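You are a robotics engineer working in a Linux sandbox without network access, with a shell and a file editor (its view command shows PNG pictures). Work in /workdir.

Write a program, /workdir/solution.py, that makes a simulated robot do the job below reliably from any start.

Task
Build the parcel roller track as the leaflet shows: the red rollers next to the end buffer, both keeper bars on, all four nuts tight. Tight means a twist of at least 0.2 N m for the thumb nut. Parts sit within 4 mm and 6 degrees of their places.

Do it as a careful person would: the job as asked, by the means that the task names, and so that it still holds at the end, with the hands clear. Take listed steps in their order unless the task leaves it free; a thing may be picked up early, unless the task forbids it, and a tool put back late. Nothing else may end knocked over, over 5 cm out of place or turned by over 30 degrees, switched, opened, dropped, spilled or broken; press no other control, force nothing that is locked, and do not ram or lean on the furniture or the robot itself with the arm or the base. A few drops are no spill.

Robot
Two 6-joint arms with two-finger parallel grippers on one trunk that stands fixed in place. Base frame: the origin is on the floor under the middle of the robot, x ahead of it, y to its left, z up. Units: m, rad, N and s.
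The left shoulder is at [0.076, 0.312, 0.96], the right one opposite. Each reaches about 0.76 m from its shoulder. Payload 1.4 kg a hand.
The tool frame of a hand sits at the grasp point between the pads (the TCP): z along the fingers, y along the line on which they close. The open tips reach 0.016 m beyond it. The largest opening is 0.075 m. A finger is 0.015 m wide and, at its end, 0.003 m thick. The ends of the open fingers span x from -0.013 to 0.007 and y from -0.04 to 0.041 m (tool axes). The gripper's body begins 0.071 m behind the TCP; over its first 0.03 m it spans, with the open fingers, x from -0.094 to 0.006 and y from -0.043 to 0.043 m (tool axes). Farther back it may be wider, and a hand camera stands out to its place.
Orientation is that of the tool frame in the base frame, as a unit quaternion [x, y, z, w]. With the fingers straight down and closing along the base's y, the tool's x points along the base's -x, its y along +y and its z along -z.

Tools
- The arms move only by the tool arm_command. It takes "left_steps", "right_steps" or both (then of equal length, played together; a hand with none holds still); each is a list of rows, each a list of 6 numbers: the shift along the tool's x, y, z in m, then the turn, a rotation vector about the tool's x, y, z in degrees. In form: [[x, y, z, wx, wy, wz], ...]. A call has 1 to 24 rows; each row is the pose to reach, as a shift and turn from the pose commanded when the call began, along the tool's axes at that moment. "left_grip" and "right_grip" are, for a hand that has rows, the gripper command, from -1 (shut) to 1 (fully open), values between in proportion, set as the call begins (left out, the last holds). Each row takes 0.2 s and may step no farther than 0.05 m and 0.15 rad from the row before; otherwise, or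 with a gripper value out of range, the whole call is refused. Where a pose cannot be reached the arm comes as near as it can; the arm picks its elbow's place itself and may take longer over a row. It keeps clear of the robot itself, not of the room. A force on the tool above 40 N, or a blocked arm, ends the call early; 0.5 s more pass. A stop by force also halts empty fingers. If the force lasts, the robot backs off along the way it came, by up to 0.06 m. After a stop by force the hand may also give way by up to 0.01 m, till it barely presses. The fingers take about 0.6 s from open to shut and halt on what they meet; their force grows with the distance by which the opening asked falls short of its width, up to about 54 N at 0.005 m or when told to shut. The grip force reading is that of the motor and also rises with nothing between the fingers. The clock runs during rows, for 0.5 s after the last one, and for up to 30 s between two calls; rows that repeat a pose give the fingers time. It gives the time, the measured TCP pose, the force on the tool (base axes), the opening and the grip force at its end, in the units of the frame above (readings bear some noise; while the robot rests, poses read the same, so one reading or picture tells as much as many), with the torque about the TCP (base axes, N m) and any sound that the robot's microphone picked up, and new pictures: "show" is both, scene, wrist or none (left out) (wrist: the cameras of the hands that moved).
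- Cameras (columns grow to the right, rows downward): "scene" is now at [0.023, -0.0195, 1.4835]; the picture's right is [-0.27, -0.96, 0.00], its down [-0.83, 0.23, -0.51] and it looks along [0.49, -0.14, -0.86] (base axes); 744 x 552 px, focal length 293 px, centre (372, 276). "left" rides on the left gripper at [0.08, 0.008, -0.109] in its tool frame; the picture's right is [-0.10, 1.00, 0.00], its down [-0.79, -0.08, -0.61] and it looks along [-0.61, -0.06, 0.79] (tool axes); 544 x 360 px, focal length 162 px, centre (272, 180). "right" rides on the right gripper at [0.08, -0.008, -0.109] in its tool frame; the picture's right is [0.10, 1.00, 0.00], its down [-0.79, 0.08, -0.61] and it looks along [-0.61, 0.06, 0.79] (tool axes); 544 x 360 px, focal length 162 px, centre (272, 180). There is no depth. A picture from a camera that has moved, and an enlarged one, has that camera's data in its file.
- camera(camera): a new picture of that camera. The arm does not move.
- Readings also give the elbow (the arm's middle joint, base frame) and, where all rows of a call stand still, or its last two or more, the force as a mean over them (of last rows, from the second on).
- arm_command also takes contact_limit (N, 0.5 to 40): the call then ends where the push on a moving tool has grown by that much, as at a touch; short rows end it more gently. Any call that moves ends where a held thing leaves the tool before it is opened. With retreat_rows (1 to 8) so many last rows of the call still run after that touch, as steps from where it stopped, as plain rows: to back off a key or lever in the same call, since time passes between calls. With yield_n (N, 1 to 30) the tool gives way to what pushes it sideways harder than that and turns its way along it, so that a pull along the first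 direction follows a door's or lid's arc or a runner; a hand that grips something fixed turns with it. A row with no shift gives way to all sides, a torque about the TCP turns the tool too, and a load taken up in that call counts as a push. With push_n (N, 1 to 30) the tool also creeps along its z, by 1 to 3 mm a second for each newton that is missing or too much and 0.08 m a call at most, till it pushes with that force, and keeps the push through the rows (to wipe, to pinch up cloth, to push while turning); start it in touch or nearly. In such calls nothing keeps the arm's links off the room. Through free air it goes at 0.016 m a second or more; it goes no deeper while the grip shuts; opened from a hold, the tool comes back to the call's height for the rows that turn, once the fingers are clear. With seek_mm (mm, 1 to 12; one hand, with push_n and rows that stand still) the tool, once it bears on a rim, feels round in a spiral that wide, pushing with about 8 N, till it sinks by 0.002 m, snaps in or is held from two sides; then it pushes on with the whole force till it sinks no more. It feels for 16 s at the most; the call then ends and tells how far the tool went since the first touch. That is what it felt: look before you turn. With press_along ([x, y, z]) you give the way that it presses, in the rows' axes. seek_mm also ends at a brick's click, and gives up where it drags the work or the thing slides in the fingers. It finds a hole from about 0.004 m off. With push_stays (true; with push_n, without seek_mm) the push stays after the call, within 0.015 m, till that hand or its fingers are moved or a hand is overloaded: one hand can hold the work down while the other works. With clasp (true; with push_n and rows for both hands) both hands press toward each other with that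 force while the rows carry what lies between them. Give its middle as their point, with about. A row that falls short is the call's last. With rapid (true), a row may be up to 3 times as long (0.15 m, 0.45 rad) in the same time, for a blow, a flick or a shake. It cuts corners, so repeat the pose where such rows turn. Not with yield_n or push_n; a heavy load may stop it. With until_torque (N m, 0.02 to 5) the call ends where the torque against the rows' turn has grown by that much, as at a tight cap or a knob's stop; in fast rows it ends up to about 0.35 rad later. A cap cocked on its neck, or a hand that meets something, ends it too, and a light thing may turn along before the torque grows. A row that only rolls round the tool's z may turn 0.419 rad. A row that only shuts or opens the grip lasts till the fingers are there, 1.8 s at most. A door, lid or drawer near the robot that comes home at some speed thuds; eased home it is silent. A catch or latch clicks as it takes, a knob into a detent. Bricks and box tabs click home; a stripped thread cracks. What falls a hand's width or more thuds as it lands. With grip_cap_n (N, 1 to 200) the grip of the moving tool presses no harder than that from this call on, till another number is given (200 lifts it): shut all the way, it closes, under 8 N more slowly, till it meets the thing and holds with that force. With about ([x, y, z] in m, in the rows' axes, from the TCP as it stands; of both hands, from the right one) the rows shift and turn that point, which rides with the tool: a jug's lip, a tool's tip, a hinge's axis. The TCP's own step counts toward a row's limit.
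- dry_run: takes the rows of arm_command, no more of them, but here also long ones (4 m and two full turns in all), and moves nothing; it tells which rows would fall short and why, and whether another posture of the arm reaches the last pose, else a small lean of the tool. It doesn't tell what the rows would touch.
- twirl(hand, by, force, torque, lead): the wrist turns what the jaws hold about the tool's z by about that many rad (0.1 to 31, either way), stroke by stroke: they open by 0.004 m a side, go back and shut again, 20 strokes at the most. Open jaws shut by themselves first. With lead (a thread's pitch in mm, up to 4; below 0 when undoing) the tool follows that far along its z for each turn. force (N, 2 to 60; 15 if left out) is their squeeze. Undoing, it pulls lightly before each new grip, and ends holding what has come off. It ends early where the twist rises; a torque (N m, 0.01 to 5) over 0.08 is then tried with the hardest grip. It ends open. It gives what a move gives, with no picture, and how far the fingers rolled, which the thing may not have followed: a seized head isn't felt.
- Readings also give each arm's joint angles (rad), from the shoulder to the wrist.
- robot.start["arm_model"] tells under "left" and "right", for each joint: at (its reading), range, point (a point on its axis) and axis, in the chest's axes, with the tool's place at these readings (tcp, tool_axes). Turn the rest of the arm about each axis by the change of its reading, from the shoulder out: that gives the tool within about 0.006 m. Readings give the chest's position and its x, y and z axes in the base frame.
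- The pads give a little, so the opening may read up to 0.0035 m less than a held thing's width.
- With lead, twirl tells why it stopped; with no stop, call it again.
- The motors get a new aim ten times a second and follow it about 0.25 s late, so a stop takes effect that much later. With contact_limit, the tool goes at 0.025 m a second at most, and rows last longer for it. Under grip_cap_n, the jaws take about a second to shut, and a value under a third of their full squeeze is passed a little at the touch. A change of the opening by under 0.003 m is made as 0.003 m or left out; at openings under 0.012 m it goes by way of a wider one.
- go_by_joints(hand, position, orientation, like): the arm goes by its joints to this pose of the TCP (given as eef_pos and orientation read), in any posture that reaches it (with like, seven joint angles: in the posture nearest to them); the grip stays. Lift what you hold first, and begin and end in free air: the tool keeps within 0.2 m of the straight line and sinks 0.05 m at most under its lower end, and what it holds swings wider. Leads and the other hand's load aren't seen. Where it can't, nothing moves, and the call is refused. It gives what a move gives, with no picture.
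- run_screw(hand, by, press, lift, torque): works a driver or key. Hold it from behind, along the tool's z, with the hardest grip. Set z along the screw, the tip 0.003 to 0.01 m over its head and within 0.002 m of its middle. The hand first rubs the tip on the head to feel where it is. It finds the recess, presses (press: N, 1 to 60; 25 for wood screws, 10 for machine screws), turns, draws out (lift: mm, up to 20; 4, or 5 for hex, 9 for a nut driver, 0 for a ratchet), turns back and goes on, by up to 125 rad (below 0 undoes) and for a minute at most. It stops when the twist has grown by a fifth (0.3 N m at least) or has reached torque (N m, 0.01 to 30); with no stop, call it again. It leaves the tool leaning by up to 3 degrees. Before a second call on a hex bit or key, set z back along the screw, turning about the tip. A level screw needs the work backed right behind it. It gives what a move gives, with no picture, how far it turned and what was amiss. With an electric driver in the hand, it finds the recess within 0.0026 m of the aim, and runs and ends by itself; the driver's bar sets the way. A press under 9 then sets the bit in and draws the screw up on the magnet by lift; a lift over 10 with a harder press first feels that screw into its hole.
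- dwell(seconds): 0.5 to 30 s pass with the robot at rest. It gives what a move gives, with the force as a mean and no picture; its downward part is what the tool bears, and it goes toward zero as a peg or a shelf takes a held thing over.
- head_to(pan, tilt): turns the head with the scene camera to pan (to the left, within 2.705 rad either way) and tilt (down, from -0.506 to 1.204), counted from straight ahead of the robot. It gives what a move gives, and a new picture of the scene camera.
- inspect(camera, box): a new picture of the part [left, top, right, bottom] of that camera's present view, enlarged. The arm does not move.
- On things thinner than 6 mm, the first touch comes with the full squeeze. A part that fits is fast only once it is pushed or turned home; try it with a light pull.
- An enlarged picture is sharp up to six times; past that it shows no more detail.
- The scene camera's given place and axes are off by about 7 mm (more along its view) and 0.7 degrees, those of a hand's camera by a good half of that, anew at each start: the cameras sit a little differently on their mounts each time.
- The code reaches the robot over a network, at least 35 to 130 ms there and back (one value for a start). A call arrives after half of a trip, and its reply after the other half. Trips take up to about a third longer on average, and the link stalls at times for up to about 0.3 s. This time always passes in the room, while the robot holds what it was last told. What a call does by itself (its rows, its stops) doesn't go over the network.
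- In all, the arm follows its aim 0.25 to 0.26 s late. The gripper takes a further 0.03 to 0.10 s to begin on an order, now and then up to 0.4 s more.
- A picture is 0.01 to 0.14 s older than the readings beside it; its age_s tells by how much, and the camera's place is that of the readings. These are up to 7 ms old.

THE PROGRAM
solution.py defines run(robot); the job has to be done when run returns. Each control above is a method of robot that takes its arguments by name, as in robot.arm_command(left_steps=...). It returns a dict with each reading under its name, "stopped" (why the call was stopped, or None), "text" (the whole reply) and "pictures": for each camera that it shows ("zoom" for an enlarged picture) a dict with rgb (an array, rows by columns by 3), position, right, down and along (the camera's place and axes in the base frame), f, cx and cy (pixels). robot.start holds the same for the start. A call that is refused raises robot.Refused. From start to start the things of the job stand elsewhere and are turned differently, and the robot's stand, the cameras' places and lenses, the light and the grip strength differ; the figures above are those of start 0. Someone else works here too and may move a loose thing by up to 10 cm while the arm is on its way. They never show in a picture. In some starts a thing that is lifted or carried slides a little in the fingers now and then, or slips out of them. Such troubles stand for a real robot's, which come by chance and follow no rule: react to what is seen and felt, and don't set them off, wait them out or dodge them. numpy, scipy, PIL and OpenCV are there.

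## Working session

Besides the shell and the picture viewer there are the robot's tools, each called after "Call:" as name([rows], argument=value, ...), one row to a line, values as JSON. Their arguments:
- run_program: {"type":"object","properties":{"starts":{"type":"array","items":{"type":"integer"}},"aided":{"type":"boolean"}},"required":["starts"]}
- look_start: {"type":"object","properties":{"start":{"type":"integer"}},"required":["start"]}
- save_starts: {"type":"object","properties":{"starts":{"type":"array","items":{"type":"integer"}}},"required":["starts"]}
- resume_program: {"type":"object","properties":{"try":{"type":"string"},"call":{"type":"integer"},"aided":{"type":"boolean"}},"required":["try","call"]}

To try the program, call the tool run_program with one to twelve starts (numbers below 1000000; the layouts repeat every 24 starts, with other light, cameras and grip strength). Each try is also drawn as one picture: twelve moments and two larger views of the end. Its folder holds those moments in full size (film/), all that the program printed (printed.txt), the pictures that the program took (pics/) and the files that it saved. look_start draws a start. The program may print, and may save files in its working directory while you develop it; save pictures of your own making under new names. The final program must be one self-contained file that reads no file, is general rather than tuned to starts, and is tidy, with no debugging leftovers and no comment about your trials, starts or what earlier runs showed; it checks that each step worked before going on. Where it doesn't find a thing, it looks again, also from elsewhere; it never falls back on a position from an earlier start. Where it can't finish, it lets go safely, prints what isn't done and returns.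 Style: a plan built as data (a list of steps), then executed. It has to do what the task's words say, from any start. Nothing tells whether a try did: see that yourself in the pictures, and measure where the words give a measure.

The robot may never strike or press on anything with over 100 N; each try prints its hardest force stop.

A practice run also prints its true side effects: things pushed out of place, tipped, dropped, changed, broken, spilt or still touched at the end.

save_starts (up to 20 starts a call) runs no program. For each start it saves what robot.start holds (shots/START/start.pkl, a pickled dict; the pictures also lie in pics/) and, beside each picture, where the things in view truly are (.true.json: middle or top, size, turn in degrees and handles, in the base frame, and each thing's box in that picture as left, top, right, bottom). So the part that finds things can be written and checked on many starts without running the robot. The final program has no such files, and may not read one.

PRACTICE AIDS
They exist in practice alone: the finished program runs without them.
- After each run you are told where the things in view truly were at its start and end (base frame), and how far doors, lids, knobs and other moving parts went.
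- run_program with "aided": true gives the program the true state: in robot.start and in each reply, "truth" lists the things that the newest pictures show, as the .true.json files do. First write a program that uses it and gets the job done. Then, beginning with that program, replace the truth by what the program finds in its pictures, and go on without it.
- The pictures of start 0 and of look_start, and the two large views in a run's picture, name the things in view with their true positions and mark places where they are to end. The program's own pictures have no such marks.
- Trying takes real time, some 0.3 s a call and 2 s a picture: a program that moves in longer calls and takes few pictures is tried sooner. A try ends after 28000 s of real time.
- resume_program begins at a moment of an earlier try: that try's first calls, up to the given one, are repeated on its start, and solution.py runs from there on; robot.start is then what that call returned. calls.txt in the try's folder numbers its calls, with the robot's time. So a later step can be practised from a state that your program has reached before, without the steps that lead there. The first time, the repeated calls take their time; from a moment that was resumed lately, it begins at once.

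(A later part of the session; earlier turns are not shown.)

```bash
cd /workdir/dev && cat p6_robot.py p7_scene.py
```

```text
# ---------------------------------------------------------------- the robot

DOWN = np.diag([-1.0, 1.0, -1.0])


def tool_turn(yaw=0.0, lean=0.0, tip=0.0):
    """Fingers down, leaning away from the camera's side by lean, then tipped sideways about the yawed x."""
    return turn(EZ * yaw) @ turn(EX * tip) @ turn(-EY * lean) @ DOWN


def between(A, B, share):
    """A pose on the way from A to B, whose yaw never passes behind the arm."""
    a, b = (Rotation.from_matrix(T[:3, :3] @ DOWN).as_euler("ZXY") for T in (A, B))
    R = Rotation.from_euler("ZXY", a + share * (b - a)).as_matrix() @ DOWN
    return pose(A[:3, 3] + share * (B[:3, 3] - A[:3, 3]), R)


class Hand(Thing):
    """An arm's hand: where it is told to be (aim), where it reads (read) and where it truly is (T).

    The error of the reading is learnt from the hand's pictures, by a Kalman filter over the offsets of the six joints,
    the offset of the arm's foot, and a local rest that fades as the hand moves on.
    """

    SPREAD = np.r_[doubt(0, 2)[3:], doubt(0, 2)[3:], doubt(12, 0.8), doubt(1.5, 0.4)]
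    WIDEST = 0.075

    def __init__(self, start, side):
        super().__init__("hand", np.eye(4))
        self.side, self.outward = side, 1 if side == "left" else -1
        self.chain = Chain(start, side)
        self.fingers = [Thing("finger", np.eye(4), self, FINGERS[s]) for s in FINGERS]
        self.error, self.error_cov = np.zeros(18), np.diag(self.SPREAD ** 2)
        self.note(start)
        self.aim, self.last_look, self.aim_known, self.calibrated = self.read, self.read, True, False
        self.camera = Thing("camera", told_pose(start["pictures"][side]), self)

    def note(self, reply):
        side = self.side
        self.read = pose(reply[side + "_eef_pos"], Rotation.from_quat(reply[side + "_orientation"]).as_matrix())
        self.opening = reply[side + "_opening"]
        self.force, self.torque = np.array(reply[side + "_force"]), np.array(reply[side + "_torque"])
        self.local = self.truly(self.read)
        for s, finger in zip(FINGERS, self.fingers):
            finger.local = pose(EY * s * self.opening / 2)

    def effect(self, read):
        """How the error's 18 numbers move the tool at this reading."""
        foot = np.eye(6)
        foot[:3, 3:] = -skew(read[:3, 3] - self.chain.base)
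        return np.c_[self.chain.jacobian(self.chain.solve(read)[0]), foot, np.eye(6)]

    def truly(self, read):
        return nudged(read, self.effect(read) @ self.error)

    def reading_for(self, T, rounds=3):
        read = T
        for _ in range(rounds):
            read = nudged(T, -self.effect(read) @ self.error)
        return read

    def room(self, T):
        return self.chain.solve(self.reading_for(T, 1))[1]

    def learn(self):
        """Takes the pose that a fit has just given the hand into the filter."""
        way = gap(self.last_look, self.read)
        keep = np.r_[np.ones(12), np.full(6, np.exp(-0.15 - length(way[:3]) / 0.1 - length(way[3:]) / 0.5))]
        error = keep * self.error
        cov = self.error_cov * np.outer(keep, keep) + np.diag((1 - keep ** 2) * self.SPREAD ** 2)
        H, axes = self.effect(self.read), np.kron(np.eye(2), self.T[:3, :3])
        found = gap(self.read, self.T)
        gain = cov @ H.T @ np.linalg.inv(H @ cov @ H.T + axes @ self.cov @ axes.T)
        self.error, self.error_cov = error + gain @ (found - H @ error), cov - gain @ H @ cov
        self.error[12:] += found - H @ self.error
        self.last_look = self.read

    def unsure(self):
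        """The doubt about the hand's pose, along its own axes."""
        H = np.kron(np.eye(2), self.T[:3, :3].T) @ self.effect(self.read)
        return np.hypot(np.sqrt(np.diag(H @ self.error_cov @ H.T)), doubt(2.5, 0.7))


class Body:
    """The robot's calls, with moves given as lists of poses."""

    def __init__(self, robot):
        self.robot, self.reply = robot, robot.start
        self.hands = [Hand(robot.start, side) for side in HANDS]
        self.greens = {}

    def call(self, name, **arguments):
        self.reply = getattr(self.robot, name)(**arguments)
        if "left_eef_pos" in self.reply:
            for hand in self.hands:
                hand.note(self.reply)
        return self.reply

    def picture(self, name, camera, box=None):
        """A new picture of a camera, or of a box in its view."""
        if box is None:
            shot = self.call("camera", camera=name)["pictures"][name]
        else:
            shot = self.call("inspect", camera=name, box=[int(edge) for edge in box])["pictures"]["zoom"]
        return self.developed(name, shot, camera)

    def developed(self, name, shot, camera):
        green = table_colour(shot["rgb"])
        if green is not None:
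            self.greens[name] = green
        return Picture(shot, camera, self.greens.get(name, np.array([100.0, 130.0, 110.0])))

    def play(self, rows, opening=None, **options):
        """Sends each hand its list of aims, one a row. Tells why the arms stopped early, if they did."""
        count = len(next(iter(rows.values())))
        for first in range(0, count, 24):
            arguments = dict(options)
            for hand, aims in rows.items():
                steps = [inv(hand.aim) @ aim for aim in aims[first:first + 24]]
                arguments[hand.side + "_steps"] = [np.r_[D[:3, 3], turn_of(D) / DEG].tolist() for D in steps]
                if opening is not None:
                    arguments[hand.side + "_grip"] = 2 * opening / Hand.WIDEST - 1
            stopped = self.call("arm_command", **arguments)["stopped"]
            for hand, aims in rows.items():
                hand.aim = hand.read if stopped else aims[first:first + 24][-1]
                hand.aim_known &= not stopped
            if stopped:
                return stopped
        return None

    def move(self, ways, speed=0.15, rest=0, **options):
        """Takes each hand's aim through its list of poses, in step with the other hand's."""
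        rows = {hand: [] for hand in ways}
        ends = [{hand: hand.aim for hand in ways}] + [dict(zip(ways, poses)) for poses in zip(*ways.values())]
        for begin, end in zip(ends, ends[1:]):
            gaps = [gap(between(begin[hand], end[hand], k / 4), between(begin[hand], end[hand], (k + 1) / 4))
                    for hand in ways for k in range(4)]
            count = int(4 * max(max(length(g[:3]) / (0.2 * speed), length(g[3:]) / 0.14) for g in gaps)) + 1
            for hand in ways:
                rows[hand] += [between(begin[hand], end[hand], (k + 1) / count) for k in range(count)]
        return self.play({hand: aims + aims[-1:] * rest for hand, aims in rows.items()}, **options)


# ---------------------------------------------------------------- what lies where

def on_frame(x, y, z):
    return pose(np.array([x, y, z]) * MM)


ROLLER_SEATS = [on_frame(x, 0, AXLE_Z) for x in SLOTS]
BAR_SEATS = [on_frame(np.mean(STUDS), y, RAIL_TOP + 8) for y in (-RAIL_Y, RAIL_Y)]
NUT_SEATS = [on_frame(x, y, RAIL_TOP + 16 + 9) for y in (-RAIL_Y, RAIL_Y) for x in STUDS]
BUFFER_SEAT = on_frame(PIN_X, 0, TIE_TOP + 25)
RACK_SEATS = [on_frame(x, 0, RACK_AXLE_Z) for x in RACK_SLOTS]
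ROLLERS = ("steel", "red")
KIT = {"frame": 1, "rack": 2, "steel": 6, "red": 2, "bar": 2, "nut": 4, "buffer": 1}
COLOURS = {"frame": BLUE, "rack": WOOD, "steel": STEEL, "red": RED, "bar": YELLOW, "nut": BLACK, "buffer": BLACK}


def colour_match(picture, things, thing):
    """How well the picture's colours agree with the thing's, where it should be in sight (0 to 1)."""
    (shape, T), = picture.place([thing])
    outline = np.clip(picture.project(apply(T, shape.points)), 0, picture.size - 1)
    grid = np.stack(np.meshgrid(*np.linspace(outline.min(0), outline.max(0), 45).T), -1).reshape(-1, 2)
    rays = picture.rays(grid)
    depth, colour, _ = cast([(shape, T)], rays)
    hit = np.flatnonzero(np.isfinite(depth))
    hit = hit[depth[hit] < cast(picture.place([t for t in things if t is not thing]), rays[hit])[0]]
    if len(hit) < 10:
        return 0.0
    return likeness(picture.sample(grid[None, hit], 1)[0], picture.green)[np.arange(len(hit)), colour[hit]].mean()


class Scene:
    """The parts on the table, found in the scene camera's picture and followed up in the hands' pictures."""

    USUAL_HEIGHT = 0.74     # of a workbench: the first guess, which the fit corrects

    def __init__(self, body):
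        self.body, self.parts = body, []
        self.table = Thing("table", pose(EZ * self.USUAL_HEIGHT))
        self.eye, self.box, self.outline, self.levelled = None, None, None, False

    @property
    def things(self):
        return self.parts + [t for hand in self.body.hands for t in [hand] + hand.fingers]

    @property
    def frame(self):
        return next(iter(self.all("frame")), None)

    def all(self, *kinds):
        return [part for part in self.parts if part.kind in kinds]

    def add(self, kind, local, parent):
        self.parts.append(Thing(kind, parent.T @ local, parent))
        return self.parts[-1]

    def remove(self, part):
        self.parts = [other for other in self.parts if part not in other.line]

    def at(self, holder, seat):
        """The part that sits in a seat of the frame or a rack."""
        return next((part for part in self.parts
                     if part.parent is holder and length((part.local[:3, 3] - seat[:3, 3])[:2]) < 6 * MM), None)

    def on_level(self, picture, pixels, height):
        """Where the pixels' rays meet the level at that height over the table (x, y)."""
        T = picture.camera.T
        rays = picture.rays(pixels) @ T[:3, :3].T
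        return T[:2, 3] + rays[:, :2] * ((self.table.p[2] + height - T[2, 3]) / np.minimum(rays[:, 2], -0.05))[:, None]

    def table_mask(self, picture, like):
        lit = (like[..., TABLE] > 0.6) & (picture.rgb[..., 1] > 0.6 * picture.green[1])
        lit = cv2.morphologyEx(lit.astype(np.uint8), cv2.MORPH_OPEN, np.ones((5, 5), np.uint8))
        outlines = cv2.findContours(lit, cv2.RETR_EXTERNAL, cv2.CHAIN_APPROX_SIMPLE)[0]
        mask = np.zeros(lit.shape, np.uint8)
        if outlines:
            largest = max(map(cv2.contourArea, outlines))
            hull = cv2.convexHull(np.vstack([o for o in outlines if cv2.contourArea(o) > 0.05 * largest]))
            self.outline = self.on_level(picture, hull[:, 0] + 0.5, 0).astype(np.float32)
            cv2.fillConvexPoly(mask, hull, 1)
        return mask > 0

    def patches(self, picture, mask, height, join):
        """The patches of a mask that no known thing explains, as rectangles on a level: middle, size and yaw."""
        known = np.isfinite(cast(picture.place(self.things), picture.rays(np.c_[columns, rows] + 0.5))[0])
        mask = mask.astype(np.uint8)
        mask[rows[known], columns[known]] = 0
        mask = cv2.morphologyEx(mask, cv2.MORPH_OPEN, np.ones((3, 3), np.uint8))
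        width = 2 * int(join * picture.f / 2) + 1
        count, labels = cv2.connectedComponents(cv2.dilate(mask, np.ones((width, width), np.uint8)))
        points, labels = self.on_level(picture, np.c_[columns, rows] + 0.5, height), labels[rows, columns]
        for label in np.argsort(-np.bincount(labels, minlength=count)):
            if (labels == label).sum() > (0.012 * picture.f) ** 2:
                middle, (a, b), angle = cv2.minAreaRect(points[labels == label].astype(np.float32))
                yield np.array(middle), np.array([max(a, b), min(a, b)]), (angle + 90 * (a < b)) * DEG

    def guesses(self, picture, kind, mask):
        """Poses on the table that the unexplained patches of the kind's colour suggest."""
        shape = SHAPES[kind]
        size = shape.high - shape.low
        rest = {"frame": 0, "rack": 0, "nut": 9 * MM}.get(kind, -shape.low[2])
        own, join = np.sort(size[:2])[::-1], {"frame": 0.03, "rack": 0.035}.get(kind, 0.002)
        turns = {"frame": (0, np.pi), "rack": (0, np.pi / 2)}.get(kind, (np.pi / 2 * (size[1] > size[0]),))
        for middle, seen, yaw in self.patches(picture, mask, rest + (shape.high + shape.low)[2] / 2, join):
            if 0.55 * own[0] < seen[0] < 1.3 * own[0] + size[2]:
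                spare = seen - own - np.clip(seen - own, 0, size[2])
                options = [(0, -s / 2, s / 2) if abs(s) > 0.015 else (0,) for s in spare]
                yield [flat_pose([*middle, rest], yaw) @ flat_pose([x, y, 0], extra)
                       for x in options[0] for y in options[1] for extra in turns]

    def fill(self, picture, holder, seats, kinds):
        """Adds the parts that the picture shows in a holder's empty seats."""
        for seat in seats:
            if not self.at(holder, seat):
                matches = [colour_match(picture, self.things, Thing(kind, holder.T @ seat)) for kind in kinds]
                if max(matches) > 0.55:
                    self.add(kinds[np.argmax(matches)], seat, holder)

    def tried(self, picture, kind, local):
        """Fits a part from a guess. Gives its score, and the part with what it holds."""
        part = self.add(kind, local, self.table)
        doubts = {part: flat_doubt(10, 0 if kind == "nut" else 8)}
        if kind == "frame" and not self.levelled:
            doubts[picture.camera] = doubt((0, 0, 15), 0)
        level = picture.camera.local
        fit([picture], self.things, doubts, (0.025, 0.014, 0.008), [part])
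        if kind == "rack":
            self.fill(picture, part, RACK_SEATS, ROLLERS)
        elif kind == "frame":
            self.fill(picture, part, BAR_SEATS, ("bar",))
            self.fill(picture, part, ROLLER_SEATS, ROLLERS)
            if all(self.at(part, seat) for seat in BAR_SEATS):
                self.fill(picture, part, NUT_SEATS, ("nut",))
                self.fill(picture, part, [BUFFER_SEAT], ("buffer",))
        group = [other for other in self.parts if part in other.line]
        score = fit([picture], self.things, doubts, (0.006, 0.004), group) * colour_match(picture, self.things, part)
        self.remove(part)
        level, picture.camera.local = picture.camera.local, level
        return score, group, level

    def find_all(self, picture):
        """Forgets what is not in a hand, and finds it anew."""
        self.parts = [part for part in self.parts if part.parent in self.body.hands]
        like = likeness(cv2.GaussianBlur(picture.rgb, (0, 0), 0.8), picture.green)
        inside = self.table_mask(picture, like)
        for kind in ("frame", "rack", "bar", "buffer", "nut", "red", "steel"):
            mask = (like[..., COLOURS[kind]] > 0.5) & inside
            while len(self.all(kind)) < KIT[kind]:
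                found = [max((self.tried(picture, kind, T) for T in options), key=lambda trial: trial[0])
                         for options in list(self.guesses(picture, kind, mask))[:8]]
                found = sorted((trial for trial in found if trial[0] > 0.3), key=lambda trial: -trial[0])
                if not found:
                    break
                for score, group, picture.camera.local in found[:KIT[kind] - len(self.all(kind))]:
                    self.parts += group
                    group[0].score = score
        doubts = {part: flat_doubt(3, 0 if part.kind == "nut" else 2) for part in self.parts if part.parent is self.table}
        if self.frame and not self.levelled:
            doubts.update({self.table: doubt((0, 0, 3), 0), picture.camera: doubt(7, 0.5)})
            self.levelled = True
        if doubts:
            fit([picture], self.things, doubts, (0.008, 0.005, 0.004))

    def aim_head(self, pan):
        """Turns the head to the table, and picks the part of its view round the blue frame."""
        shot = self.body.call("head_to", pan=pan, tilt=0.98)["pictures"]["scene"]
        self.eye, self.levelled = Thing("camera", told_pose(shot)), False
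        picture = self.body.developed("scene", shot, self.eye)
        like = likeness(cv2.GaussianBlur(picture.rgb, (0, 0), 0.8), picture.green)
        self.parts, self.box = [], None
        mask = (like[..., BLUE] > 0.5) & self.table_mask(picture, like)
        for middle, size, _ in self.patches(picture, mask, 0.03, 0.03):
            if size[0] > 0.3:
                corners = [[*middle + (x, y), self.table.p[2]] for x in (-0.26, 0.3) for y in (-0.56, 0.56)]
                pixels = picture.project(apply(inv(self.eye.T), corners))
                half = picture.size / 2 * min(1, (np.ptp(pixels, axis=0) / picture.size).max())
                centre = np.clip((pixels.min(0) + pixels.max(0)) / 2, half, picture.size - half)
                self.box = np.r_[centre - half, centre + half]
                return

    def survey(self):
        if self.eye is None:
            self.aim_head(0.0)
        self.find_all(self.body.picture("scene", self.eye, self.box))

    def missing(self):
        return [kind for kind in KIT if kind != "rack" and len(self.all(kind)) < KIT[kind]]

    def look(self, hands, zoom_on=None):
        """Fits the hands, what they hold and the parts near them to new pictures of the hands' cameras."""
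        pictures = [self.body.picture(hand.side, hand.camera) for hand in hands]
        held = [part for part in self.parts if part.grips]
        for part in held:
            part.follow()
        near = [part for part in self.parts
                if any(part.shape.distance(apply(inv(part.T), [hand.p]))[0] < 0.22 for hand in hands)]
        doubts = {hand: hand.unsure() for hand in hands}
        for part in near:
            spin = 0 if part.kind == "nut" else 1
            if part.parent is self.table:
                doubts[part] = flat_doubt(2, spin)
            elif part.parent in hands:
                doubts[part] = doubt(3, (3, 3 * (part.kind not in ROLLERS), 3 * spin))
            elif part.kind == "bar":
                doubts[part] = doubt((5, 2, 2), (0, 0.5, 0.5))
            elif part.kind == "nut":
                doubts[part] = doubt((0.5, 0.5, 3), (1, 1, 0))
            elif part.kind in ROLLERS:
                doubts[part] = doubt((0.3, 1.5, 0.2), (0.1, 0, 0.2))
        before, best = {thing: thing.local for thing in doubts}, None
        for attempt, shift in enumerate([0 * EX, 0 * EX, EX, -EX, EZ, -EZ, EY, -EY]):
            for thing in doubts:
                thing.local = shifted(before[thing], 0.012 * shift * (thing in hands))
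            wide = attempt or any(doubts[hand][3:].max() > 1.5 * DEG for hand in hands)
            share = fit(pictures, self.things, doubts, (0.14, 0.09) * bool(wide) + (0.05, 0.025, 0.012), near)
            if not best or share > best[0]:
                best = share, {thing: thing.local for thing in doubts}
            if share > 0.72:
                break
        for thing, local in best[1].items():
            thing.local = local
        for hand, picture in zip(hands, pictures[:] if zoom_on else []):
            centre, half = picture.project(apply(inv(hand.camera.T), zoom_on[hand])), picture.size / 9
            centre = np.clip(centre, half, picture.size - half)
            pictures.append(self.body.picture(hand.side, hand.camera, np.r_[centre - half, centre + half]))
        share = fit(pictures, self.things, doubts, (0.012, 0.006) if zoom_on else (0.012,), near)
        self.attempts = attempt + 1
        for hand, picture in zip(hands, pictures):
            if not hand.calibrated:
                self.calibrate(hand, picture)
            hand.learn()
        for part in held:
            part.hold(part.grips)
        self.pictures = pictures
        return share

    def calibrate(self, hand, picture):
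        """Finds where the camera truly sits on the hand, from the outlines of the fingers."""
        lens = Thing("camera", hand.camera.T)
        picture.camera, before = lens, hand.T
        if fit([picture], self.things, {hand: doubt(4, 0)}, (0.06, 0.04, 0.02, 0.015), hand.fingers) > 0.5:
            hand.camera.put(lens.T)
            hand.calibrated = True
        picture.camera = hand.camera
```

```bash
cd /workdir/dev && cat p8_moves.py
```

```text
# ---------------------------------------------------------------- moves among the parts

class Trouble(Exception):
    """A step did not go as planned."""


def way_out(T):
    """The steepest way up in which the pads slide along what is between them."""
    return unit(EZ - T[:3, 1] * T[2, 1])


class Worker:
    """Reaching, taking and letting go, each checked by the readings or a picture."""

    CARRY = 0.115       # height of the TCP over the table on the way

    def __init__(self, robot):
        self.body = Body(robot)
        self.scene = Scene(self.body)
        self.hands = self.body.hands

    def held(self, hand):
        return next((part for part in self.scene.parts if part.parent is hand), None)

    def lifted(self, T, height=CARRY):
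        return shifted(T, EZ * max(0.0, self.scene.table.p[2] + height - T[2, 3]))

    def clearance(self, T, opening, but=()):
        """How far a hand at T stays from the table and the parts."""
        skin = apply(T, hand_skin(opening))
        room = skin[:, 2].min() - self.scene.table.p[2]
        for part in self.scene.parts:
            if part not in but and part.parent not in self.hands:
                points = apply(inv(part.T), skin)
                points = points[np.all((points > part.shape.low - 0.01) & (points < part.shape.high + 0.01), 1)]
                room = min(room, part.shape.distance(points).min(initial=1))
        return room

    def ease(self, hand, T, opening, but=()):
        """How easy it is to work at T: 0 with room all round, less as reach or clearance get tight, or None."""
        reach = min(hand.room(T), hand.room(self.lifted(T)) + 0.004)
        clear = self.clearance(T, opening, but) if reach > 0.006 else 0
        if clear < 0.5 * MM:
            return None
        return 4 * min(0, reach / 0.03 - 1) + 4 * min(0, clear / (4 * MM) - 1)

    def move(self, ways, **options):
        """Takes the hands through lists of true poses."""
        stopped = self.body.move({hand: [hand.reading_for(T) for T in way] for hand, way in ways.items()}, **options)
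        if stopped:
            raise Trouble(f"a move was stopped: {stopped}")

    def travel(self, goals, **options):
        """Up, across and down to the goals. Hands that have none get out of the way first."""
        self.park([hand for hand in self.hands if hand not in goals])
        self.move({hand: [self.lifted(hand.T), self.lifted(T), T] for hand, T in goals.items()}, **options)
        for hand in goals:
            if not hand.aim_known or length(gap(hand.aim, hand.read)[:3]) > 0.012:
                hand.aim, hand.aim_known = hand.read, True

    def park(self, hands):
        homes = {hand: pose((0.25, 0.47 * hand.outward, self.scene.table.p[2] + 0.25),
                            tool_turn(0.5 * hand.outward, 0.2)) for hand in hands}
        homes = {hand: T for hand, T in homes.items() if length(hand.p - T[:3, 3]) > 0.04}
        if homes:
            self.move({hand: [self.lifted(hand.T), self.lifted(shifted(hand.T, -0.04 * EX), 0.15), T]
                       for hand, T in homes.items()}, speed=0.22)

    def step_to(self, goals, speed=0.05, **options):
        """Moves the aims by what the hands lack to their goals."""
        ways = {hand: [nudged(hand.aim, gap(hand.read, hand.reading_for(T)))] for hand, T in goals.items()}
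        stopped = self.body.move(ways, speed=speed, **options)
        if stopped:
            raise Trouble(f"a move was stopped: {stopped}")

    def settle(self, goals, within, tries=4):
        """Corrects until the hands are at their goals, within the given shifts and turns in the base's axes."""
        for _ in range(tries):
            off = {hand: T for hand, T in goals.items() if np.any(np.abs(gap(hand.T, T)) > within)}
            if not off:
                return True
            self.step_to(off)
        return False

    def grip(self, hands, opening):
        self.body.play({hand: [hand.aim] for hand in hands}, opening=opening)

    def see(self, hands, *parts, zoom_on=None):
        """Looks with the hands' cameras, and makes sure that the parts are where they were thought to be."""
        self.scene.look(hands, zoom_on)
        for part in parts:
            if part.sought < 12 or part.share < 0.5:
                raise Trouble(f"the {part.kind} is not where it was ({part.seen} of {part.sought} edge points)")

    def take(self, part, grasps, opening, width, hover):
        """Takes a part; grasps gives each hand's pose in the part's axes."""
        hands = list(grasps)

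        def goals(back=0.0):
            return {hand: shifted(part.T @ G, back * way_out(part.T @ G)) for hand, G in grasps.items()}

        if not all(hand.calibrated for hand in hands):
            self.travel({hand: self.lifted(T) for hand, T in goals(hover).items()}, opening=opening)
            self.see(hands, part)
            self.move({hand: [T] for hand, T in goals(hover).items()})
        else:
            self.travel(goals(hover), opening=opening)
        self.see(hands, part)
        self.settle(goals(hover), doubt((2, 2, 6), 1.5), 2)
        self.step_to(goals())
        self.settle(goals(), doubt((2.5, 2.5, 2), 1.5), 2)
        self.note("at grasp", goals())
        if any(length(hand.p - T[:3, 3]) > 6 * MM for hand, T in goals().items()):
            raise Trouble(f"the fingers do not get down round the {part.kind}")
        self.grip(hands, 0)
        if any(not width - 5 * MM < hand.opening < width + 3 * MM for hand in hands):
            raise Trouble(f"the fingers did not shut on the {part.kind}")
        part.put(part.T, hands[0])
        part.hold(hands)
        for hand, G in part.grips.items():
            G[:3, 3] += G[:3, 1] * (G[:3, 1] @ (grasps[hand] - G)[:3, 3])
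        part.follow()

    def goals(self, part, holder, seat, height):
        """The hands' poses that have the part which they grip at a height over its seat."""
        return {hand: shifted(holder.T @ seat @ G, EZ * height) for hand, G in part.grips.items()}

    def bring_over(self, part, holder, seat, height):
        hands = list(part.grips)
        self.move({hand: [shifted(hand.T, 0.03 * EZ)] for hand in hands}, speed=0.08)
        self.travel(self.goals(part, holder, seat, height))
        self.see(hands, part, holder)

    def misses(self, part, seat):
        """How far the hands are from holding the part in its seat on the frame: sideways and upward."""
        misses = np.array([hand.p - T[:3, 3] for hand, T in self.goals(part, self.scene.frame, seat, 0.0).items()])
        print("   %.0f miss" % self.body.reply.get("time", 0), " | ".join(fmt(m) for m in misses), *[h.force for h in part.grips])
        return np.linalg.norm(misses[:, :2], axis=1).max(), misses[:, 2].max()

    def onto_pins(self, part, seat, depth):
        """Lowers a part until its holes have caught the studs or pins, whose tips it meets that high over its seat."""
        frame, hands = self.scene.frame, list(part.grips)

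        def lower(height):
            self.step_to(self.goals(part, frame, seat, depth + height))
            return self.misses(part, seat)

        self.bring_over(part, frame, seat, depth + 0.016)
        for attempt in range(8):
            lower(0.008)
            self.see(hands, part, frame)
            if lower(0.003)[0] < (1.5 + attempt / 4) * MM and lower(-0.008)[1] < depth - 0.0035:
                return
            self.move({hand: [T] for hand, T in self.goals(part, frame, seat, depth + 0.02).items()}, speed=0.05)
        raise Trouble(f"the {part.kind} does not go onto its pins")

    def slide_down(self, part, seat):
        """Works a part down its pins, level and with a small shake, since it can catch on the way."""
        frame, hands, rows = self.scene.frame, list(part.grips), np.arange(1, 25)
        shake = np.c_[4 * np.sin(rows * 2 * np.pi / 5), 3 * np.sin(rows * 2 * np.pi / 12.5), 0 * rows] * MM
        shake *= np.minimum(1, (24 - rows) / 5)[:, None]
        height = self.misses(part, seat)[1]
        for _ in range(8):
            goals = self.goals(part, frame, seat, max(-0.003, height - 0.014))
            steps = {hand: gap(hand.read, hand.reading_for(T)) for hand, T in goals.items()}
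            self.body.play({hand: [shifted(nudged(hand.aim, step * min(1, k / 14)), v) for k, v in zip(rows, shake)]
                            for hand, step in steps.items()})
            before, height = height, self.misses(part, seat)[1]
            if height < 0.003:
                return
            if before - height < 0.003:
                self.move({hand: [T] for hand, T in self.goals(part, frame, seat, height + 0.006).items()}, speed=0.05)
                self.see(hands, part, frame)
                height = self.misses(part, seat)[1]
        raise Trouble(f"the {part.kind} sticks on its pins")

    def let_go(self, part, holder, opening, back):
        hands = list(part.grips)
        part.follow()
        part.put(part.T, holder)
        part.hold([])
        self.grip(hands, opening)
        self.withdraw(hands, back)

    def withdraw(self, hands, back):
        self.move({hand: [shifted(hand.T, back * way_out(hand.T))] for hand in hands}, speed=0.08)

    def note(self, text, goals):
        for hand, T in goals.items():
            print(f"  {self.body.reply.get('time', 0):.0f} {text} {hand.side[0]} off {fmt(gap(T, hand.T))} | lag {fmt(gap(hand.aim, hand.read))} F {hand.force} open {hand.opening}")
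```

```bash
cd /workdir/dev && cat p9_job.py
```

```text
# ---------------------------------------------------------------- the steps of the job

ROLLER_WIDTH, ROLLER_OPENING = 0.0282, 0.039
BAR_WIDTH, BAR_OPENING = 0.016, 0.027
NUT_WIDTH, NUT_OPENING = 0.0266, 0.04
PITCH = 0.001
TWIST = 0.42        # N m beyond the arm's own friction: twice what the leaflet asks
BAR_LEANS = (0, 10, 20, 25, 30, 35)


def bar_grasp(hand, T, lean):
    """The grasp by the hole on the hand's side of a bar that lies at T, with the camera beyond the bar's end."""
    end = hand.outward * np.sign(T[1, 0])
    return pose(np.array([end * (BAR_HOLE + lean / 8), 0, 12]) * MM, tool_turn(np.pi * (end > 0), lean * DEG))


def nut_grasp(p, yaw, lean):
    """The hand's pose round an upright nut whose middle is at p."""
    return flat_pose(p, yaw) @ pose(np.array([-lean / 6, 0, 15.5]) * MM, tool_turn(0, lean * DEG))


class Job(Worker):

    def roller_move(self, hand, roller, holder, seat, start=None):
        """The easiest way for a hand to move a roller into a seat: (ease, grasp, seat as turned for it), or None."""
        start = roller.T if start is None else start
        toward = np.sign(start[:3, 1] @ (hand.chain.base - start[:3, 3]))
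        target = holder.T @ seat
        target = target @ flat_pose((0, 0, 0), np.pi * (np.sign(target[:3, 1] @ (hand.chain.base - target[:3, 3])) != toward))
        best = None
        for offset in (0, 15, 30):
            for lean in (20, 10, 0, 30, 37):
                base = -abs(lean - 15) / 25 - offset / 20
                if best and base <= best[0]:
                    continue
                G = pose(np.array([0, toward * offset, 6]) * MM, tool_turn(-toward * np.pi / 2, lean * DEG))
                ends = [self.easiest_spin(hand, T, G, roller) for T in (start, target)]
                if all(ends) and (not best or base + ends[0][0] + ends[1][0] > best[0]):
                    best = base + ends[0][0] + ends[1][0], ends[0][1] @ G, inv(holder.T) @ target @ ends[1][1] @ inv(ends[0][1])
        return best

    def easiest_spin(self, hand, T, G, roller):
        """A roller may be held from any side: the easiest turn of the grasp G about its axis."""
        best = None
        for angle in (0, 10, -10, 20, -20, 30, -30):
            if not best or -abs(angle) / 15 > best[0]:
                spin = pose(R=turn(EY * angle * DEG))
                ease = self.ease(hand, T @ spin @ G, ROLLER_OPENING, [roller])
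                if ease is not None and (not best or ease - abs(angle) / 15 > best[0]):
                    best = ease - abs(angle) / 15, spin
        return best

    def carry_roller(self, hand, roller, holder, seat, move):
        _, grasp, turned_seat = move
        self.take(roller, {hand: grasp}, ROLLER_OPENING, ROLLER_WIDTH, 0.035)

        def goal(height):
            return {hand: shifted(holder.T @ turned_seat @ inv(roller.local), EZ * height)}

        self.move({hand: [shifted(hand.T, 0.03 * EZ)]}, speed=0.08)
        self.travel(goal(0.028))
        self.see([hand], roller, holder)
        print("  in hand", fmt(gap(inv(grasp), roller.local)), roller.share, holder.share)
        self.settle(goal(0.028), doubt((2, 2, 8), 1), 2)
        self.step_to(goal(0.012))
        self.settle(goal(0.012), doubt((1.5, 1, 3), 0.6), 3)
        self.note("over slot", goal(0.012))
        self.step_to(goal(-0.003))
        self.note("in slot", goal(0))
        self.let_go(roller, holder, ROLLER_OPENING, 0.035)
        roller.local = seat
        self.see([hand], roller)
        print("  seated", fmt(gap(seat, roller.local)), roller.share)

    def deliver(self, rollers, holder, seat):
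        """Brings one of the rollers into a seat, by way of a free slot of the frame if one hand cannot do it."""
        scene = self.scene
        for group in rollers:
            options = [(move, hand, roller) for roller in group for hand in self.hands
                       if (move := self.roller_move(hand, roller, holder, seat))]
            if options:
                move, hand, roller = max(options, key=lambda option: option[0][0])
                print("move", hand.side, roller.kind, roller.p, "ease %.2f" % move[0])
                return self.carry_roller(hand, roller, holder, seat, move)
        options = []
        for roller in [roller for group in rollers for roller in group]:
            for stop in (stop for stop in ROLLER_SEATS if stop is not seat and not scene.at(scene.frame, stop)):
                for first, second in (self.hands, self.hands[::-1]):
                    there = self.roller_move(first, roller, scene.frame, stop)
                    onward = there and self.roller_move(second, roller, holder, seat, scene.frame.T @ stop)
                    if onward:
                        options.append((there[0] + onward[0], first, roller, stop, there))
        if not options:
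            raise Trouble("no hand reaches both a roller and its slot")
        ease, hand, roller, stop, move = max(options, key=lambda option: option[0])
        print("relay", hand.side, roller.kind, roller.p, "ease %.2f" % ease, stop[0, 3])
        self.carry_roller(hand, roller, scene.frame, stop, move)
        self.deliver([[roller]], holder, seat)

    def spare(self, kind):
        """The rollers of a kind that are not yet in a slot of their own: those at the buffer's end, and the others."""
        frame = self.scene.frame
        placed = [self.scene.at(frame, seat) for seat in (ROLLER_SEATS[6:] if kind == "red" else ROLLER_SEATS[:6])]
        loose = [roller for roller in self.scene.all(kind) if roller not in placed]
        return [[roller for roller in loose if ((inv(frame.T) @ roller.T)[0, 3] > 0.1) == end] for end in (True, False)]

    def roller(self, kind, slot):
        frame, seat = self.scene.frame, ROLLER_SEATS[slot]
        if not self.scene.at(frame, seat):
            self.deliver(self.spare(kind), frame, seat)

    def gather_reds(self):
        """Moves the red rollers to the rack at the buffer's end, while there are slots free to hand them over in."""
        scene = self.scene
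        rack = max(scene.all("rack"), key=lambda rack: (inv(scene.frame.T) @ rack.T)[0, 3])
        for roller in self.spare("red")[1]:
            self.deliver([[roller]], rack, next(seat for seat in RACK_SEATS if not scene.at(rack, seat)))

    def bar_seats(self):
        """The seats of the bars: on the near rail and on the far one."""
        return sorted(BAR_SEATS, key=lambda seat: (self.scene.frame.T @ seat)[0, 3])

    def loose_bars(self):
        """The bars that are not on their studs: the one next to the frame first, one on the rollers last."""
        frame = self.scene.frame
        loose = [bar for bar in self.scene.all("bar") if all(bar is not self.scene.at(frame, seat) for seat in BAR_SEATS)]
        return sorted(loose, key=lambda bar: (bar.parent is frame, length(bar.p - frame.p)))

    def bar_grasps(self, bar, place):
        """Each hand's easiest grasp by one of the bar's holes that also serves with the bar at that place."""
        grasps = {}
        for hand in self.hands:
            options = []
            for lean in BAR_LEANS:
                G = bar_grasp(hand, bar.T, lean)
                eases = [self.ease(hand, T @ G, BAR_OPENING, [bar]) for T in (bar.T, place)]
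                if None not in eases:
                    options.append((sum(eases) - abs(lean - 20) / 30, G))
            if not options:
                raise Trouble(f"the {hand.side} hand does not reach a keeper bar or its place")
            ease, grasps[hand] = max(options, key=lambda option: option[0])
            print("bar grasp", hand.side, "ease %.2f" % ease, "lean %.0f" % (np.arccos(-grasps[hand][2, 2]) / DEG))
        return grasps

    def take_bar(self, bar, seat):
        """Takes a bar in both hands. Gives the seat, turned end for end if the bar lies the other way round."""
        frame = self.scene.frame
        seat = seat @ flat_pose((0, 0, 0), np.pi * (bar.T[:3, 0] @ frame.T[:3, 0] < 0))
        self.take(bar, self.bar_grasps(bar, frame.T @ seat), BAR_OPENING, BAR_WIDTH, 0.03)
        return seat

    def pull_needed(self):
        """How far the frame has to come towards the robot for the hands to work at its far rail."""
        place = self.scene.frame.T @ self.bar_seats()[1] @ pose(EZ * 0.035)
        for pull in np.arange(0, 0.2, 0.005):
            T = shifted(place, -pull * EX)
            if all(max(hand.room(T @ bar_grasp(hand, T, lean)) for lean in BAR_LEANS) > 0.02 for hand in self.hands):
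                return pull
        raise Trouble("the frame's far rail cannot be brought within reach")

    def clear_front(self):
        """Lays the second bar on the rollers if it lies where the frame has to be pulled."""
        scene, frame, pull = self.scene, self.scene.frame, self.pull_needed()
        near, far = self.bar_seats()
        for bar in self.loose_bars()[not scene.at(frame, near):]:
            ends = apply(inv(frame.T) @ bar.T, np.outer((-1, 1), EX) * BAR_HOLE * MM)
            room = (ends[:, 1] * np.sign(near[1, 3])).min() - abs(near[1, 3])
            print("pull", pull, "room", room)
            if pull and 0 < room < pull + 0.04:
                seat = self.take_bar(bar, on_frame(np.mean(STUDS), 25 * np.sign(near[1, 3]), AXLE_Z + 14.1 + 8))
                self.bring_over(bar, frame, seat, 0.02)
                self.step_to(self.goals(bar, frame, seat, -0.003))
                self.let_go(bar, frame, BAR_OPENING, 0.035)
                self.see(self.hands, bar)

    def bar(self, which):
        frame, seat = self.scene.frame, self.bar_seats()[which == "far"]
        if not self.scene.at(frame, seat):
            bar = self.loose_bars()[0]
            seat = self.take_bar(bar, seat)
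            self.onto_pins(bar, seat, (STUD_TOP - RAIL_TOP) * MM)
            self.slide_down(bar, seat)
            self.let_go(bar, frame, BAR_OPENING, 0.035)
            bar.local = seat
            self.see(self.hands, bar)

    def pull_frame(self):
        """Draws the frame nearer by the bar on its near studs, until the far studs are within reach."""
        frame, pull = self.scene.frame, self.pull_needed()
        if pull > 0.005 and not self.scene.at(frame, self.bar_seats()[1]):
            bar = self.scene.at(frame, self.bar_seats()[0])
            seat = self.take_bar(bar, self.bar_seats()[0])
            goals = self.goals(bar, frame, seat, 0.0)
            for k in range(25):
                left = {hand: (hand.p - T[:3, 3])[0] + pull + 0.003 for hand, T in goals.items()}
                self.note("pull", goals)
                if max(left.values()) < 0.004:
                    break
                ahead = max(0.0, np.mean(list(left.values())) - 0.015)
                self.step_to({hand: shifted(T, (ahead - pull - 0.003) * EX) for hand, T in goals.items()}, speed=0.04)
            self.body.move({hand: [hand.read] for hand in self.hands}, speed=0.05)
            self.note("relaxed", goals)
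            bar.follow()
            moved = bar.T @ inv(seat)
            frame.put(flat_pose([*moved[:2, 3], frame.p[2]], yaw_of(moved)))
            self.let_go(bar, frame, BAR_OPENING, 0.035)
            bar.local = seat
            self.see(self.hands, frame, bar)
            print("frame now", frame.p, yaw_of(frame.T) / DEG, self.pull_needed())

    def stroke_range(self, hand, place, lean):
        """The longest run of yaws in which a hand can work at a nut's place: its lowest and its highest."""
        yaws = np.arange(-150, 151, 5) * DEG
        ok = [min(hand.room(nut_grasp(place + EZ * rise, yaw, lean)) for rise in (0, 0.03)) > 0.014 for yaw in yaws]
        runs = np.flatnonzero(np.diff(np.r_[0, ok, 0])).reshape(-1, 2)
        return yaws[max(runs, key=np.ptp) - (0, 1)] if len(runs) else np.zeros(2)

    def nut_work(self, seat):
        """The hand for a nut's seat, its lean, and the yaws at which its strokes begin and end."""
        place = (self.scene.frame.T @ seat)[:3, 3]
        hand = min(self.hands, key=lambda hand: length(hand.chain.base - place))
        ranges = {lean: self.stroke_range(hand, place, lean) for lean in (10, 20, 30, 35)}
        lean = max(ranges, key=lambda lean: min(np.ptp(ranges[lean]), 190 * DEG) - lean * DEG / 2)
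        half = min(np.ptp(ranges[lean]), 180 * DEG) / 2
        if half < 15 * DEG:
            raise Trouble("a stud is out of reach")
        return hand, lean, ranges[lean].mean() + half, ranges[lean].mean() - half

    def take_nut(self, hand, lean):
        options = []
        for nut in self.scene.all("nut"):
            for yaw in np.arange(-120, 121, 15) * DEG if nut.parent is self.scene.table else ():
                T = nut_grasp(nut.p, yaw, lean)
                ease = self.ease(hand, T, NUT_OPENING, [nut])
                if ease is not None:
                    options.append((ease - abs(yaw) / 2 - 5 * length(nut.p - hand.chain.base), nut, T))
        if not options:
            raise Trouble(f"the {hand.side} hand reaches no nut")
        ease, nut, T = max(options, key=lambda option: option[0])
        self.take(nut, {hand: inv(nut.T) @ T}, NUT_OPENING, NUT_WIDTH, 0.03)
        return nut

    def nut(self, index):
        frame, seat = self.scene.frame, NUT_SEATS[index]
        hand, lean, begin, end = self.nut_work(seat)
        print("nut", index, hand.side, lean, begin / DEG, end / DEG)
        nut = self.scene.at(frame, seat)
        if nut:
            self.travel({hand: nut_grasp(nut.p + 0.03 * EZ, begin, lean)}, opening=NUT_OPENING)
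        else:
            nut = self.take_nut(hand, lean)
            spin = begin - yaw_of(frame.T @ seat @ nut.grips[hand] @ pose(R=DOWN))
            self.onto_pins(nut, seat @ flat_pose((0, 0, 0), spin), (STUD_TOP - RAIL_TOP - 16) * MM)
            self.let_go(nut, frame, NUT_OPENING, 0.002)
            nut.local = shifted(seat, EZ * (nut.local - seat)[2, 3])
        self.screw_down(hand, nut, seat, lean, begin, end)
        self.withdraw([hand], 0.035)

    def screw_down(self, hand, nut, seat, lean, begin, end):
        """Turns a nut stroke by stroke until it sits on the bar and stands a firm twist."""
        def arc(first, last, rise=0.0):
            yaws = np.linspace(first, last, int(abs(last - first) / 0.27) + 2)[1:]
            return [hand.reading_for(nut_grasp(nut.p + rise * EZ, yaw, lean)) for yaw in yaws]

        def yaw():
            return yaw_of(hand.T @ pose(R=DOWN))

        def height():
            return (nut.local - seat)[2, 3]

        free, turned, snug = [0.1], 0.0, False
        for stroke in range(80):
            if stroke < 2 or stroke % 4 == 0 or snug:
                self.see([hand], nut, zoom_on={hand: nut.p} if snug else None)
            print("  %.0f stroke" % self.body.reply.get("time", 0), stroke, "h %.1f" % (height() / MM), "off", fmt(gap(nut_grasp(nut.p, begin, lean), hand.T)))
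            self.settle({hand: nut_grasp(nut.p, begin, lean)}, doubt((2.5, 2.5, 1.5), 2), 3)
            start = hand.aim
            self.grip([hand], 0)
            if abs(hand.opening - NUT_WIDTH) > 0.004:
                raise Trouble("the fingers did not shut on the nut")
            tight = snug and self.twist(hand, nut, np.median(free) + TWIST)
            snug = not tight and bool(self.body.move({hand: arc(yaw(), end, -0.001)}, until_torque=0.2))
            print("    ", "TIGHT" if tight else "snug" if snug else "", "yaw %.0f" % (yaw() / DEG), "Tz", hand.torque[2], "lag", fmt(gap(hand.aim, hand.read)), hand.force, self.body.reply["stopped"])
            free += [] if snug else [hand.torque[2]]
            self.grip([hand], NUT_OPENING)
            if tight:
                return
            turned += begin - yaw()
            sunk = np.clip(PITCH * (begin - yaw()) / (2 * np.pi), 0, max(height(), 0))
            nut.local = shifted(nut.local, -sunk * EZ)
            if turned > 2 * np.pi * 10:
                break
            if stroke < 1:
                self.see([hand], nut)
            self.body.move({hand: arc(yaw(), begin, 0.002)[:-1] + [shifted(start, -sunk * EZ)]})
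        raise Trouble("a nut does not get tight")

    def twist(self, hand, nut, torque):
        """Turns a nut on in small steps. Tells whether the twist reached that torque."""
        for _ in range(7):
            centre = apply(hand.aim @ inv(hand.T), nut.p)
            self.body.play({hand: [pose(centre, turn(-EZ * 5 * DEG)) @ pose(-centre) @ hand.aim]})
            print("      twist", hand.torque[2], fmt(gap(hand.aim, hand.read)))
            if hand.torque[2] > torque:
                return True
        return False
```

```bash
cd /workdir/dev && cat x0.py mk.sh e12.py e11.py e8.py e5.py lib.py t_survey.py replay.py; ls /workdir/runs /workdir/shots 2>/dev/null
```

```text
# ---- development aids
import pickle as _pk, base64 as _b64, zlib as _z
np.set_printoptions(precision=4,suppress=True,linewidth=170)
RESUME=None
class Logged:
    def __init__(s,robot):
        s._r=robot; s.start=robot.start; s.Refused=robot.Refused; s.log=[]; s.state=None; s.base=0
        if RESUME:
            s.state=_pk.loads(_z.decompress(_b64.b64decode(RESUME))); s.now=robot.start; s.start=s.state['start']; s.base=s.state['call']
    def __getattr__(s,name):
        def f(**k):
            r=getattr(s._r,name)(**k); s.log.append(dict(name=name,args=k,reply=r)); return r
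        return f
    def save(s): _pk.dump(dict(start=s._r.start,log=s.log),open('log.pkl','wb'))
def light(r):
    r=dict(r); r['pictures']={k:{a:b for a,b in v.items() if a!='rgb'} for k,v in r.get('pictures',{}).items()}; return r
def plain(o): return {k:v for k,v in vars(o).items() if isinstance(v,(np.ndarray,int,float,bool,str,np.number,np.bool_))}
def state_of(j):
    r=j.body.robot; s=j.scene; nodes=[s.table]+j.hands+s.parts
    return dict(start=light(r.start),call=r.base+len(r.log),reply=light(j.body.reply),greens=j.body.greens,hands=[(plain(h),h.camera.local,[f.local for f in h.fingers]) for h in j.hands],
        scene=plain(s),job=plain(j),table=s.table.local,eye=s.eye.local,parts=[(p.kind,nodes.index(p.parent),p.local,{j.hands.index(h):G for h,G in getattr(p,'grips',{}).items()}) for p in s.parts])
def mark(j,name):
    st=state_of(j); _pk.dump(st,open(f"state_{st['call']}.pkl",'wb')); print('MARK',name,'call',st['call'])
def make(robot):
    j=Job(robot); st=robot.state
    if st:
        s=j.scene; j.body.greens=st['greens']; j.body.reply=st['reply']; vars(s).update(st['scene']); vars(j).update(st['job']); s.table.local=st['table']; s.eye=Thing('camera',st['eye'])
        for h,(v,c,fs) in zip(j.hands,st['hands']):
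            vars(h).update(v); h.camera.local=c
            for f,l in zip(h.fingers,fs): f.local=l
        s.parts=[Thing(p[0],np.eye(4)) for p in st['parts']]; nodes=[s.table]+j.hands+s.parts
        for t,(k,i,l,g) in zip(s.parts,st['parts']): t.parent,t.local,t.grips=nodes[i],l,{j.hands[h]:G for h,G in g.items()}
    return j
U=np.r_[[1000]*3,[180/np.pi]*3]
def fmt(g): return ' '.join('%5.1f'%v for v in g*U[:len(g)])
#!/bin/bash
# mk.sh [experiment.py [state.pkl]]: builds ../solution.py
cd /workdir/dev
if [ -n "$1" ]; then cat p[0-9]*.py x0.py $1 > ../solution.py; else cat p[0-9]*.py > ../solution.py; fi
if [ -n "$2" ]; then python3 -c "
import base64,zlib
print('RESUME=%r'%base64.b64encode(zlib.compress(open('$2','rb').read())).decode())" >> ../solution.py; fi
python3 -c "import ast;ast.parse(open('/workdir/solution.py').read())"
mkdir -p builds; cp ../solution.py builds/after_$(ls ../runs | cut -c1-3 | sort | tail -1).py
def run(robot):
    robot=Logged(robot)
    try:
        j=make(robot); s=j.scene; frame=s.frame
        j.withdraw([j.hands[1]],0.035); j.park(j.hands); s.survey(); print(s.missing(),[(p.kind,p.parent.kind) for p in s.parts]); frame=s.frame; mark(j,'surveyed')
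        hand=j.hands[0]; seat=NUT_SEATS[2]
        nut=max((n for n in s.all('nut')),key=lambda n:n.p[1])
        def look(t,p=None):
            s.look([hand],{hand:nut.p if p is None else p})
            tr=min((x for x in j.body.reply.get('truth',[]) if x.get('name')=='thumb nut'),key=lambda x:length(np.array(x['middle'])-nut.p),default=None) if isinstance(j.body.reply.get('truth'),list) else j.body.reply.get('truth')
            print(t,'nut-frame',fmt(nut.p-frame.p),'in hand',fmt(apply(inv(hand.T),nut.p)),nut.seen,nut.sought,tr and tr.get('middle'))
        for lean in (10,25,35):
            j.travel({hand:nut_grasp(nut.p+0.03*EZ,0,lean)},opening=NUT_OPENING); look('hover%d'%lean)
            j.step_to({hand:nut_grasp(nut.p,0,lean)}); j.settle({hand:nut_grasp(nut.p,0,lean)},doubt(1.5,1.5),2); look('grasp')
            j.grip([hand],0); nut.put(nut.T,hand); nut.hold([hand]); look('shut')
            if lean<35: j.let_go(nut,s.table,NUT_OPENING,0.03)
        for yaw in (45,-20):
            turned=seat@flat_pose((0,0,0),yaw*DEG-yaw_of(frame.T@seat@nut.grips[hand]@pose(R=DOWN)))
            j.bring_over(nut,frame,turned,0.029); j.step_to(j.goals(nut,frame,turned,0.019)); look('over',nut.p-0.008*EZ)
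    finally:
        robot.save()
def run(robot):
    robot=Logged(robot)
    try:
        j=make(robot); s=j.scene; frame=s.frame
        j.withdraw([j.hands[1]],0.035)
        j.nut(2); mark(j,'nut2')
        j.nut(1); mark(j,'nut1')
    finally:
        robot.save()
def run(robot):
    robot=Logged(robot)
    try:
        j=make(robot); s=j.scene
        j.clear_front(); mark(j,'cleared')
        j.bar('near'); mark(j,'near')
        j.pull_frame(); mark(j,'pulled')
        j.bar('far')
        j.park(j.hands); mark(j,'bars')
    finally:
        robot.save()
def run(robot):
    robot=Logged(robot)
    try:
        j=make(robot)
        j.park(j.hands); j.scene.survey(); print('missing',j.scene.missing(),j.scene.frame.p)
        j.roller('steel',5)
        j.gather_reds()
        for k in (3,4,2,1,0): j.roller('steel',k)
        for k in (6,7): j.roller('red',k)
        j.park(j.hands); mark(j,"rollers")
        for h in j.hands: print(h.side,h.error[:6]/DEG,fmt(h.error[6:12]),fmt(h.error[12:]),h.camera.local[:3,3])
    finally:
        robot.save()
import glob as _g, os as _o
for _f in sorted(_g.glob(_o.path.dirname(_o.path.abspath(__file__))+'/p[0-9]*.py')):
    exec(compile(open(_f).read(),_f,'exec'))
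np.set_printoptions(precision=4,suppress=True,linewidth=170)
import pickle
def load(n,name='log.pkl'):
    return pickle.load(open(_g.glob(f'/workdir/runs/{n:03d}_*/{name}')[0],'rb'))
def overlay(picture,things,mag=2,reach=4,wanted=None):
    placed=picture.place(things)
    owner,local,X,across,be,af,sg=visible_edges(picture,placed,[i for i,t in enumerate(things) if (t in wanted if wanted else t.kind not in('hand','finger'))],1)
    im=cv2.resize(np.clip((picture.rgb/255)**0.8*255,0,255).astype(np.uint8),None,fx=mag,fy=mag,interpolation=cv2.INTER_CUBIC)
    if len(owner):
        px=picture.project(X); found,ok=find_edges(picture,px,across,be,af,sg,1,reach)
        for p,f,o in zip(px,found,ok):
            c=(255,0,0) if not o else (0,255,0) if length(p-f)<1 else (255,255,0)
            cv2.circle(im,tuple(((p*mag-0.5)*16).astype(int)),12,c,-1,cv2.LINE_AA,4)
            if o and length(p-f)>=1: cv2.line(im,tuple((p*mag).astype(int)),tuple((f*mag).astype(int)),(255,0,255))
    return im
from mont import montage
def loads(n,s): return pickle.load(open(f'/workdir/runs/{n:03d}_start{s}/log.pkl','rb'))
from lib import *
import time,sys
ims=[]
for s in map(int,sys.argv[1:]):
    L=loads(7,s); b=Body(type('R',(),{'start':L['start']}))
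    for h in b.hands: h.note(L['log'][1]['reply'])
    shot=L['log'][2]['reply']['pictures']['zoom']; sc=Scene(b)
    pic=Picture(shot,Thing('camera',told_pose(shot)),table_colour(shot['rgb']))
    t=time.time(); sc.find_all(pic); t=time.time()-t
    truth=L['log'][1]['reply']['truth']; truth=truth['things'] if isinstance(truth,dict) else truth
    names={'steel':'steel roller','red':'brake roller','bar':'keeper bar','buffer':'end buffer','nut':'thumb nut'}
    err=[min(length(np.array(x['centre'][:2])-p.p[:2]) for x in truth if x['name']==names[p.kind]) for p in sc.parts if p.kind in names and any(x['name']==names[p.kind] for x in truth)]
    print(s,'%.1fs'%t,{k:len(sc.all(k)) for k in KIT if len(sc.all(k))!=KIT[k]},'z %.4f'%sc.table.p[2],'frame',sc.frame.p[:2],'%.1f'%(yaw_of(sc.frame.T)/DEG),'err %.1f..%.1f'%(min(err)*1e3,max(err)*1e3),' '.join('%s %.2f/%.2f'%(p.kind[:3],p.score,p.share) for p in sc.parts if hasattr(p,'score')))
    ims.append(overlay(pic,sc.things,mag=1))
montage(ims[:4],2,'/tmp/m.png')
"""replay.py RUN START [look numbers]: runs ../solution.py (or SRC) on a logged try; overlays of the looks go to /tmp/m.png"""
import sys,pickle,os,traceback
import lib
from mont import montage
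run,start=int(sys.argv[1]),int(sys.argv[2]); want=[int(a) for a in sys.argv[3:]]
L=lib.loads(run,start)
class End(BaseException): pass
class Fake:
    class Refused(Exception): pass
    start=L['start']; i=0
    def __getattr__(s,name):
        def f(**k):
            if s.i>=len(L['log']) or L['log'][s.i]['name']!=name: raise End(f'call {s.i}: {name}')
            s.i+=1; return L['log'][s.i-1]['reply']
        return f
G={}; exec(compile(open(os.environ.get('SRC') or (f'/workdir/runs/{run:03d}_start{start}/solution.py' if not os.environ.get('NEW') else '/workdir/solution.py')).read(),'solution','exec'),G)
G['Logged'].save=lambda s:None; G['mark']=lambda *a:None
exec(open('/workdir/dev/lib.py').read().split('import pickle')[1].replace('from mont import montage',''),G)
ims=[];labels=[];n=[0]; fake=Fake()
def hook(cls,name):
    old=getattr(cls,name)
    def new(s,*a,**k):
        before={h:h.T for h in s.body.hands}
        r=old(s,*a,**k); n[0]+=1
        pics=s.pictures if name=='look' else [a[0]]
        if os.environ.get('V'): print('   look',n[0],'call',fake.i,name,[G['fmt'](G['gap'](before[h],h.T)) for h in (a[0] if name=='look' else [])],r,getattr(s,'attempts',0))
        if n[0] in want:
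            for p in pics:
                mag=float(os.environ.get('MAG',1.4))*544/p.size[0]
                ims.append(G['overlay'](p,s.things,mag=mag,wanted=[t for t in s.things if t.kind!='hand'])); labels.append(n[0])
        if want and n[0]>=max(want): raise End('done')
        return r
    setattr(cls,name,new)
hook(G['Scene'],'look'); hook(G['Scene'],'find_all')
os.chdir('/tmp')
try: G['run'](fake)
except End as e: print('end',e)
except Exception: traceback.print_exc(limit=-2)
if ims: montage(ims,min(2,len(ims)),'/tmp/m.png',labels)
/workdir/runs:
002_start0
003_start2
004_start2
005_start2
006_start2
007_start0
007_start1
007_start10
007_start11
007_start2
007_start3
007_start4
007_start5
007_start6
007_start7
007_start8
007_start9
008_start2
009_start0
009_start2
010_start0
011_start0
012_start0
013_start0
014_start0
015_start0
016_start0
017_start0
018_start0

/workdir/shots:
0
1
10
11
2
3
4
5
6
7
8
9
```

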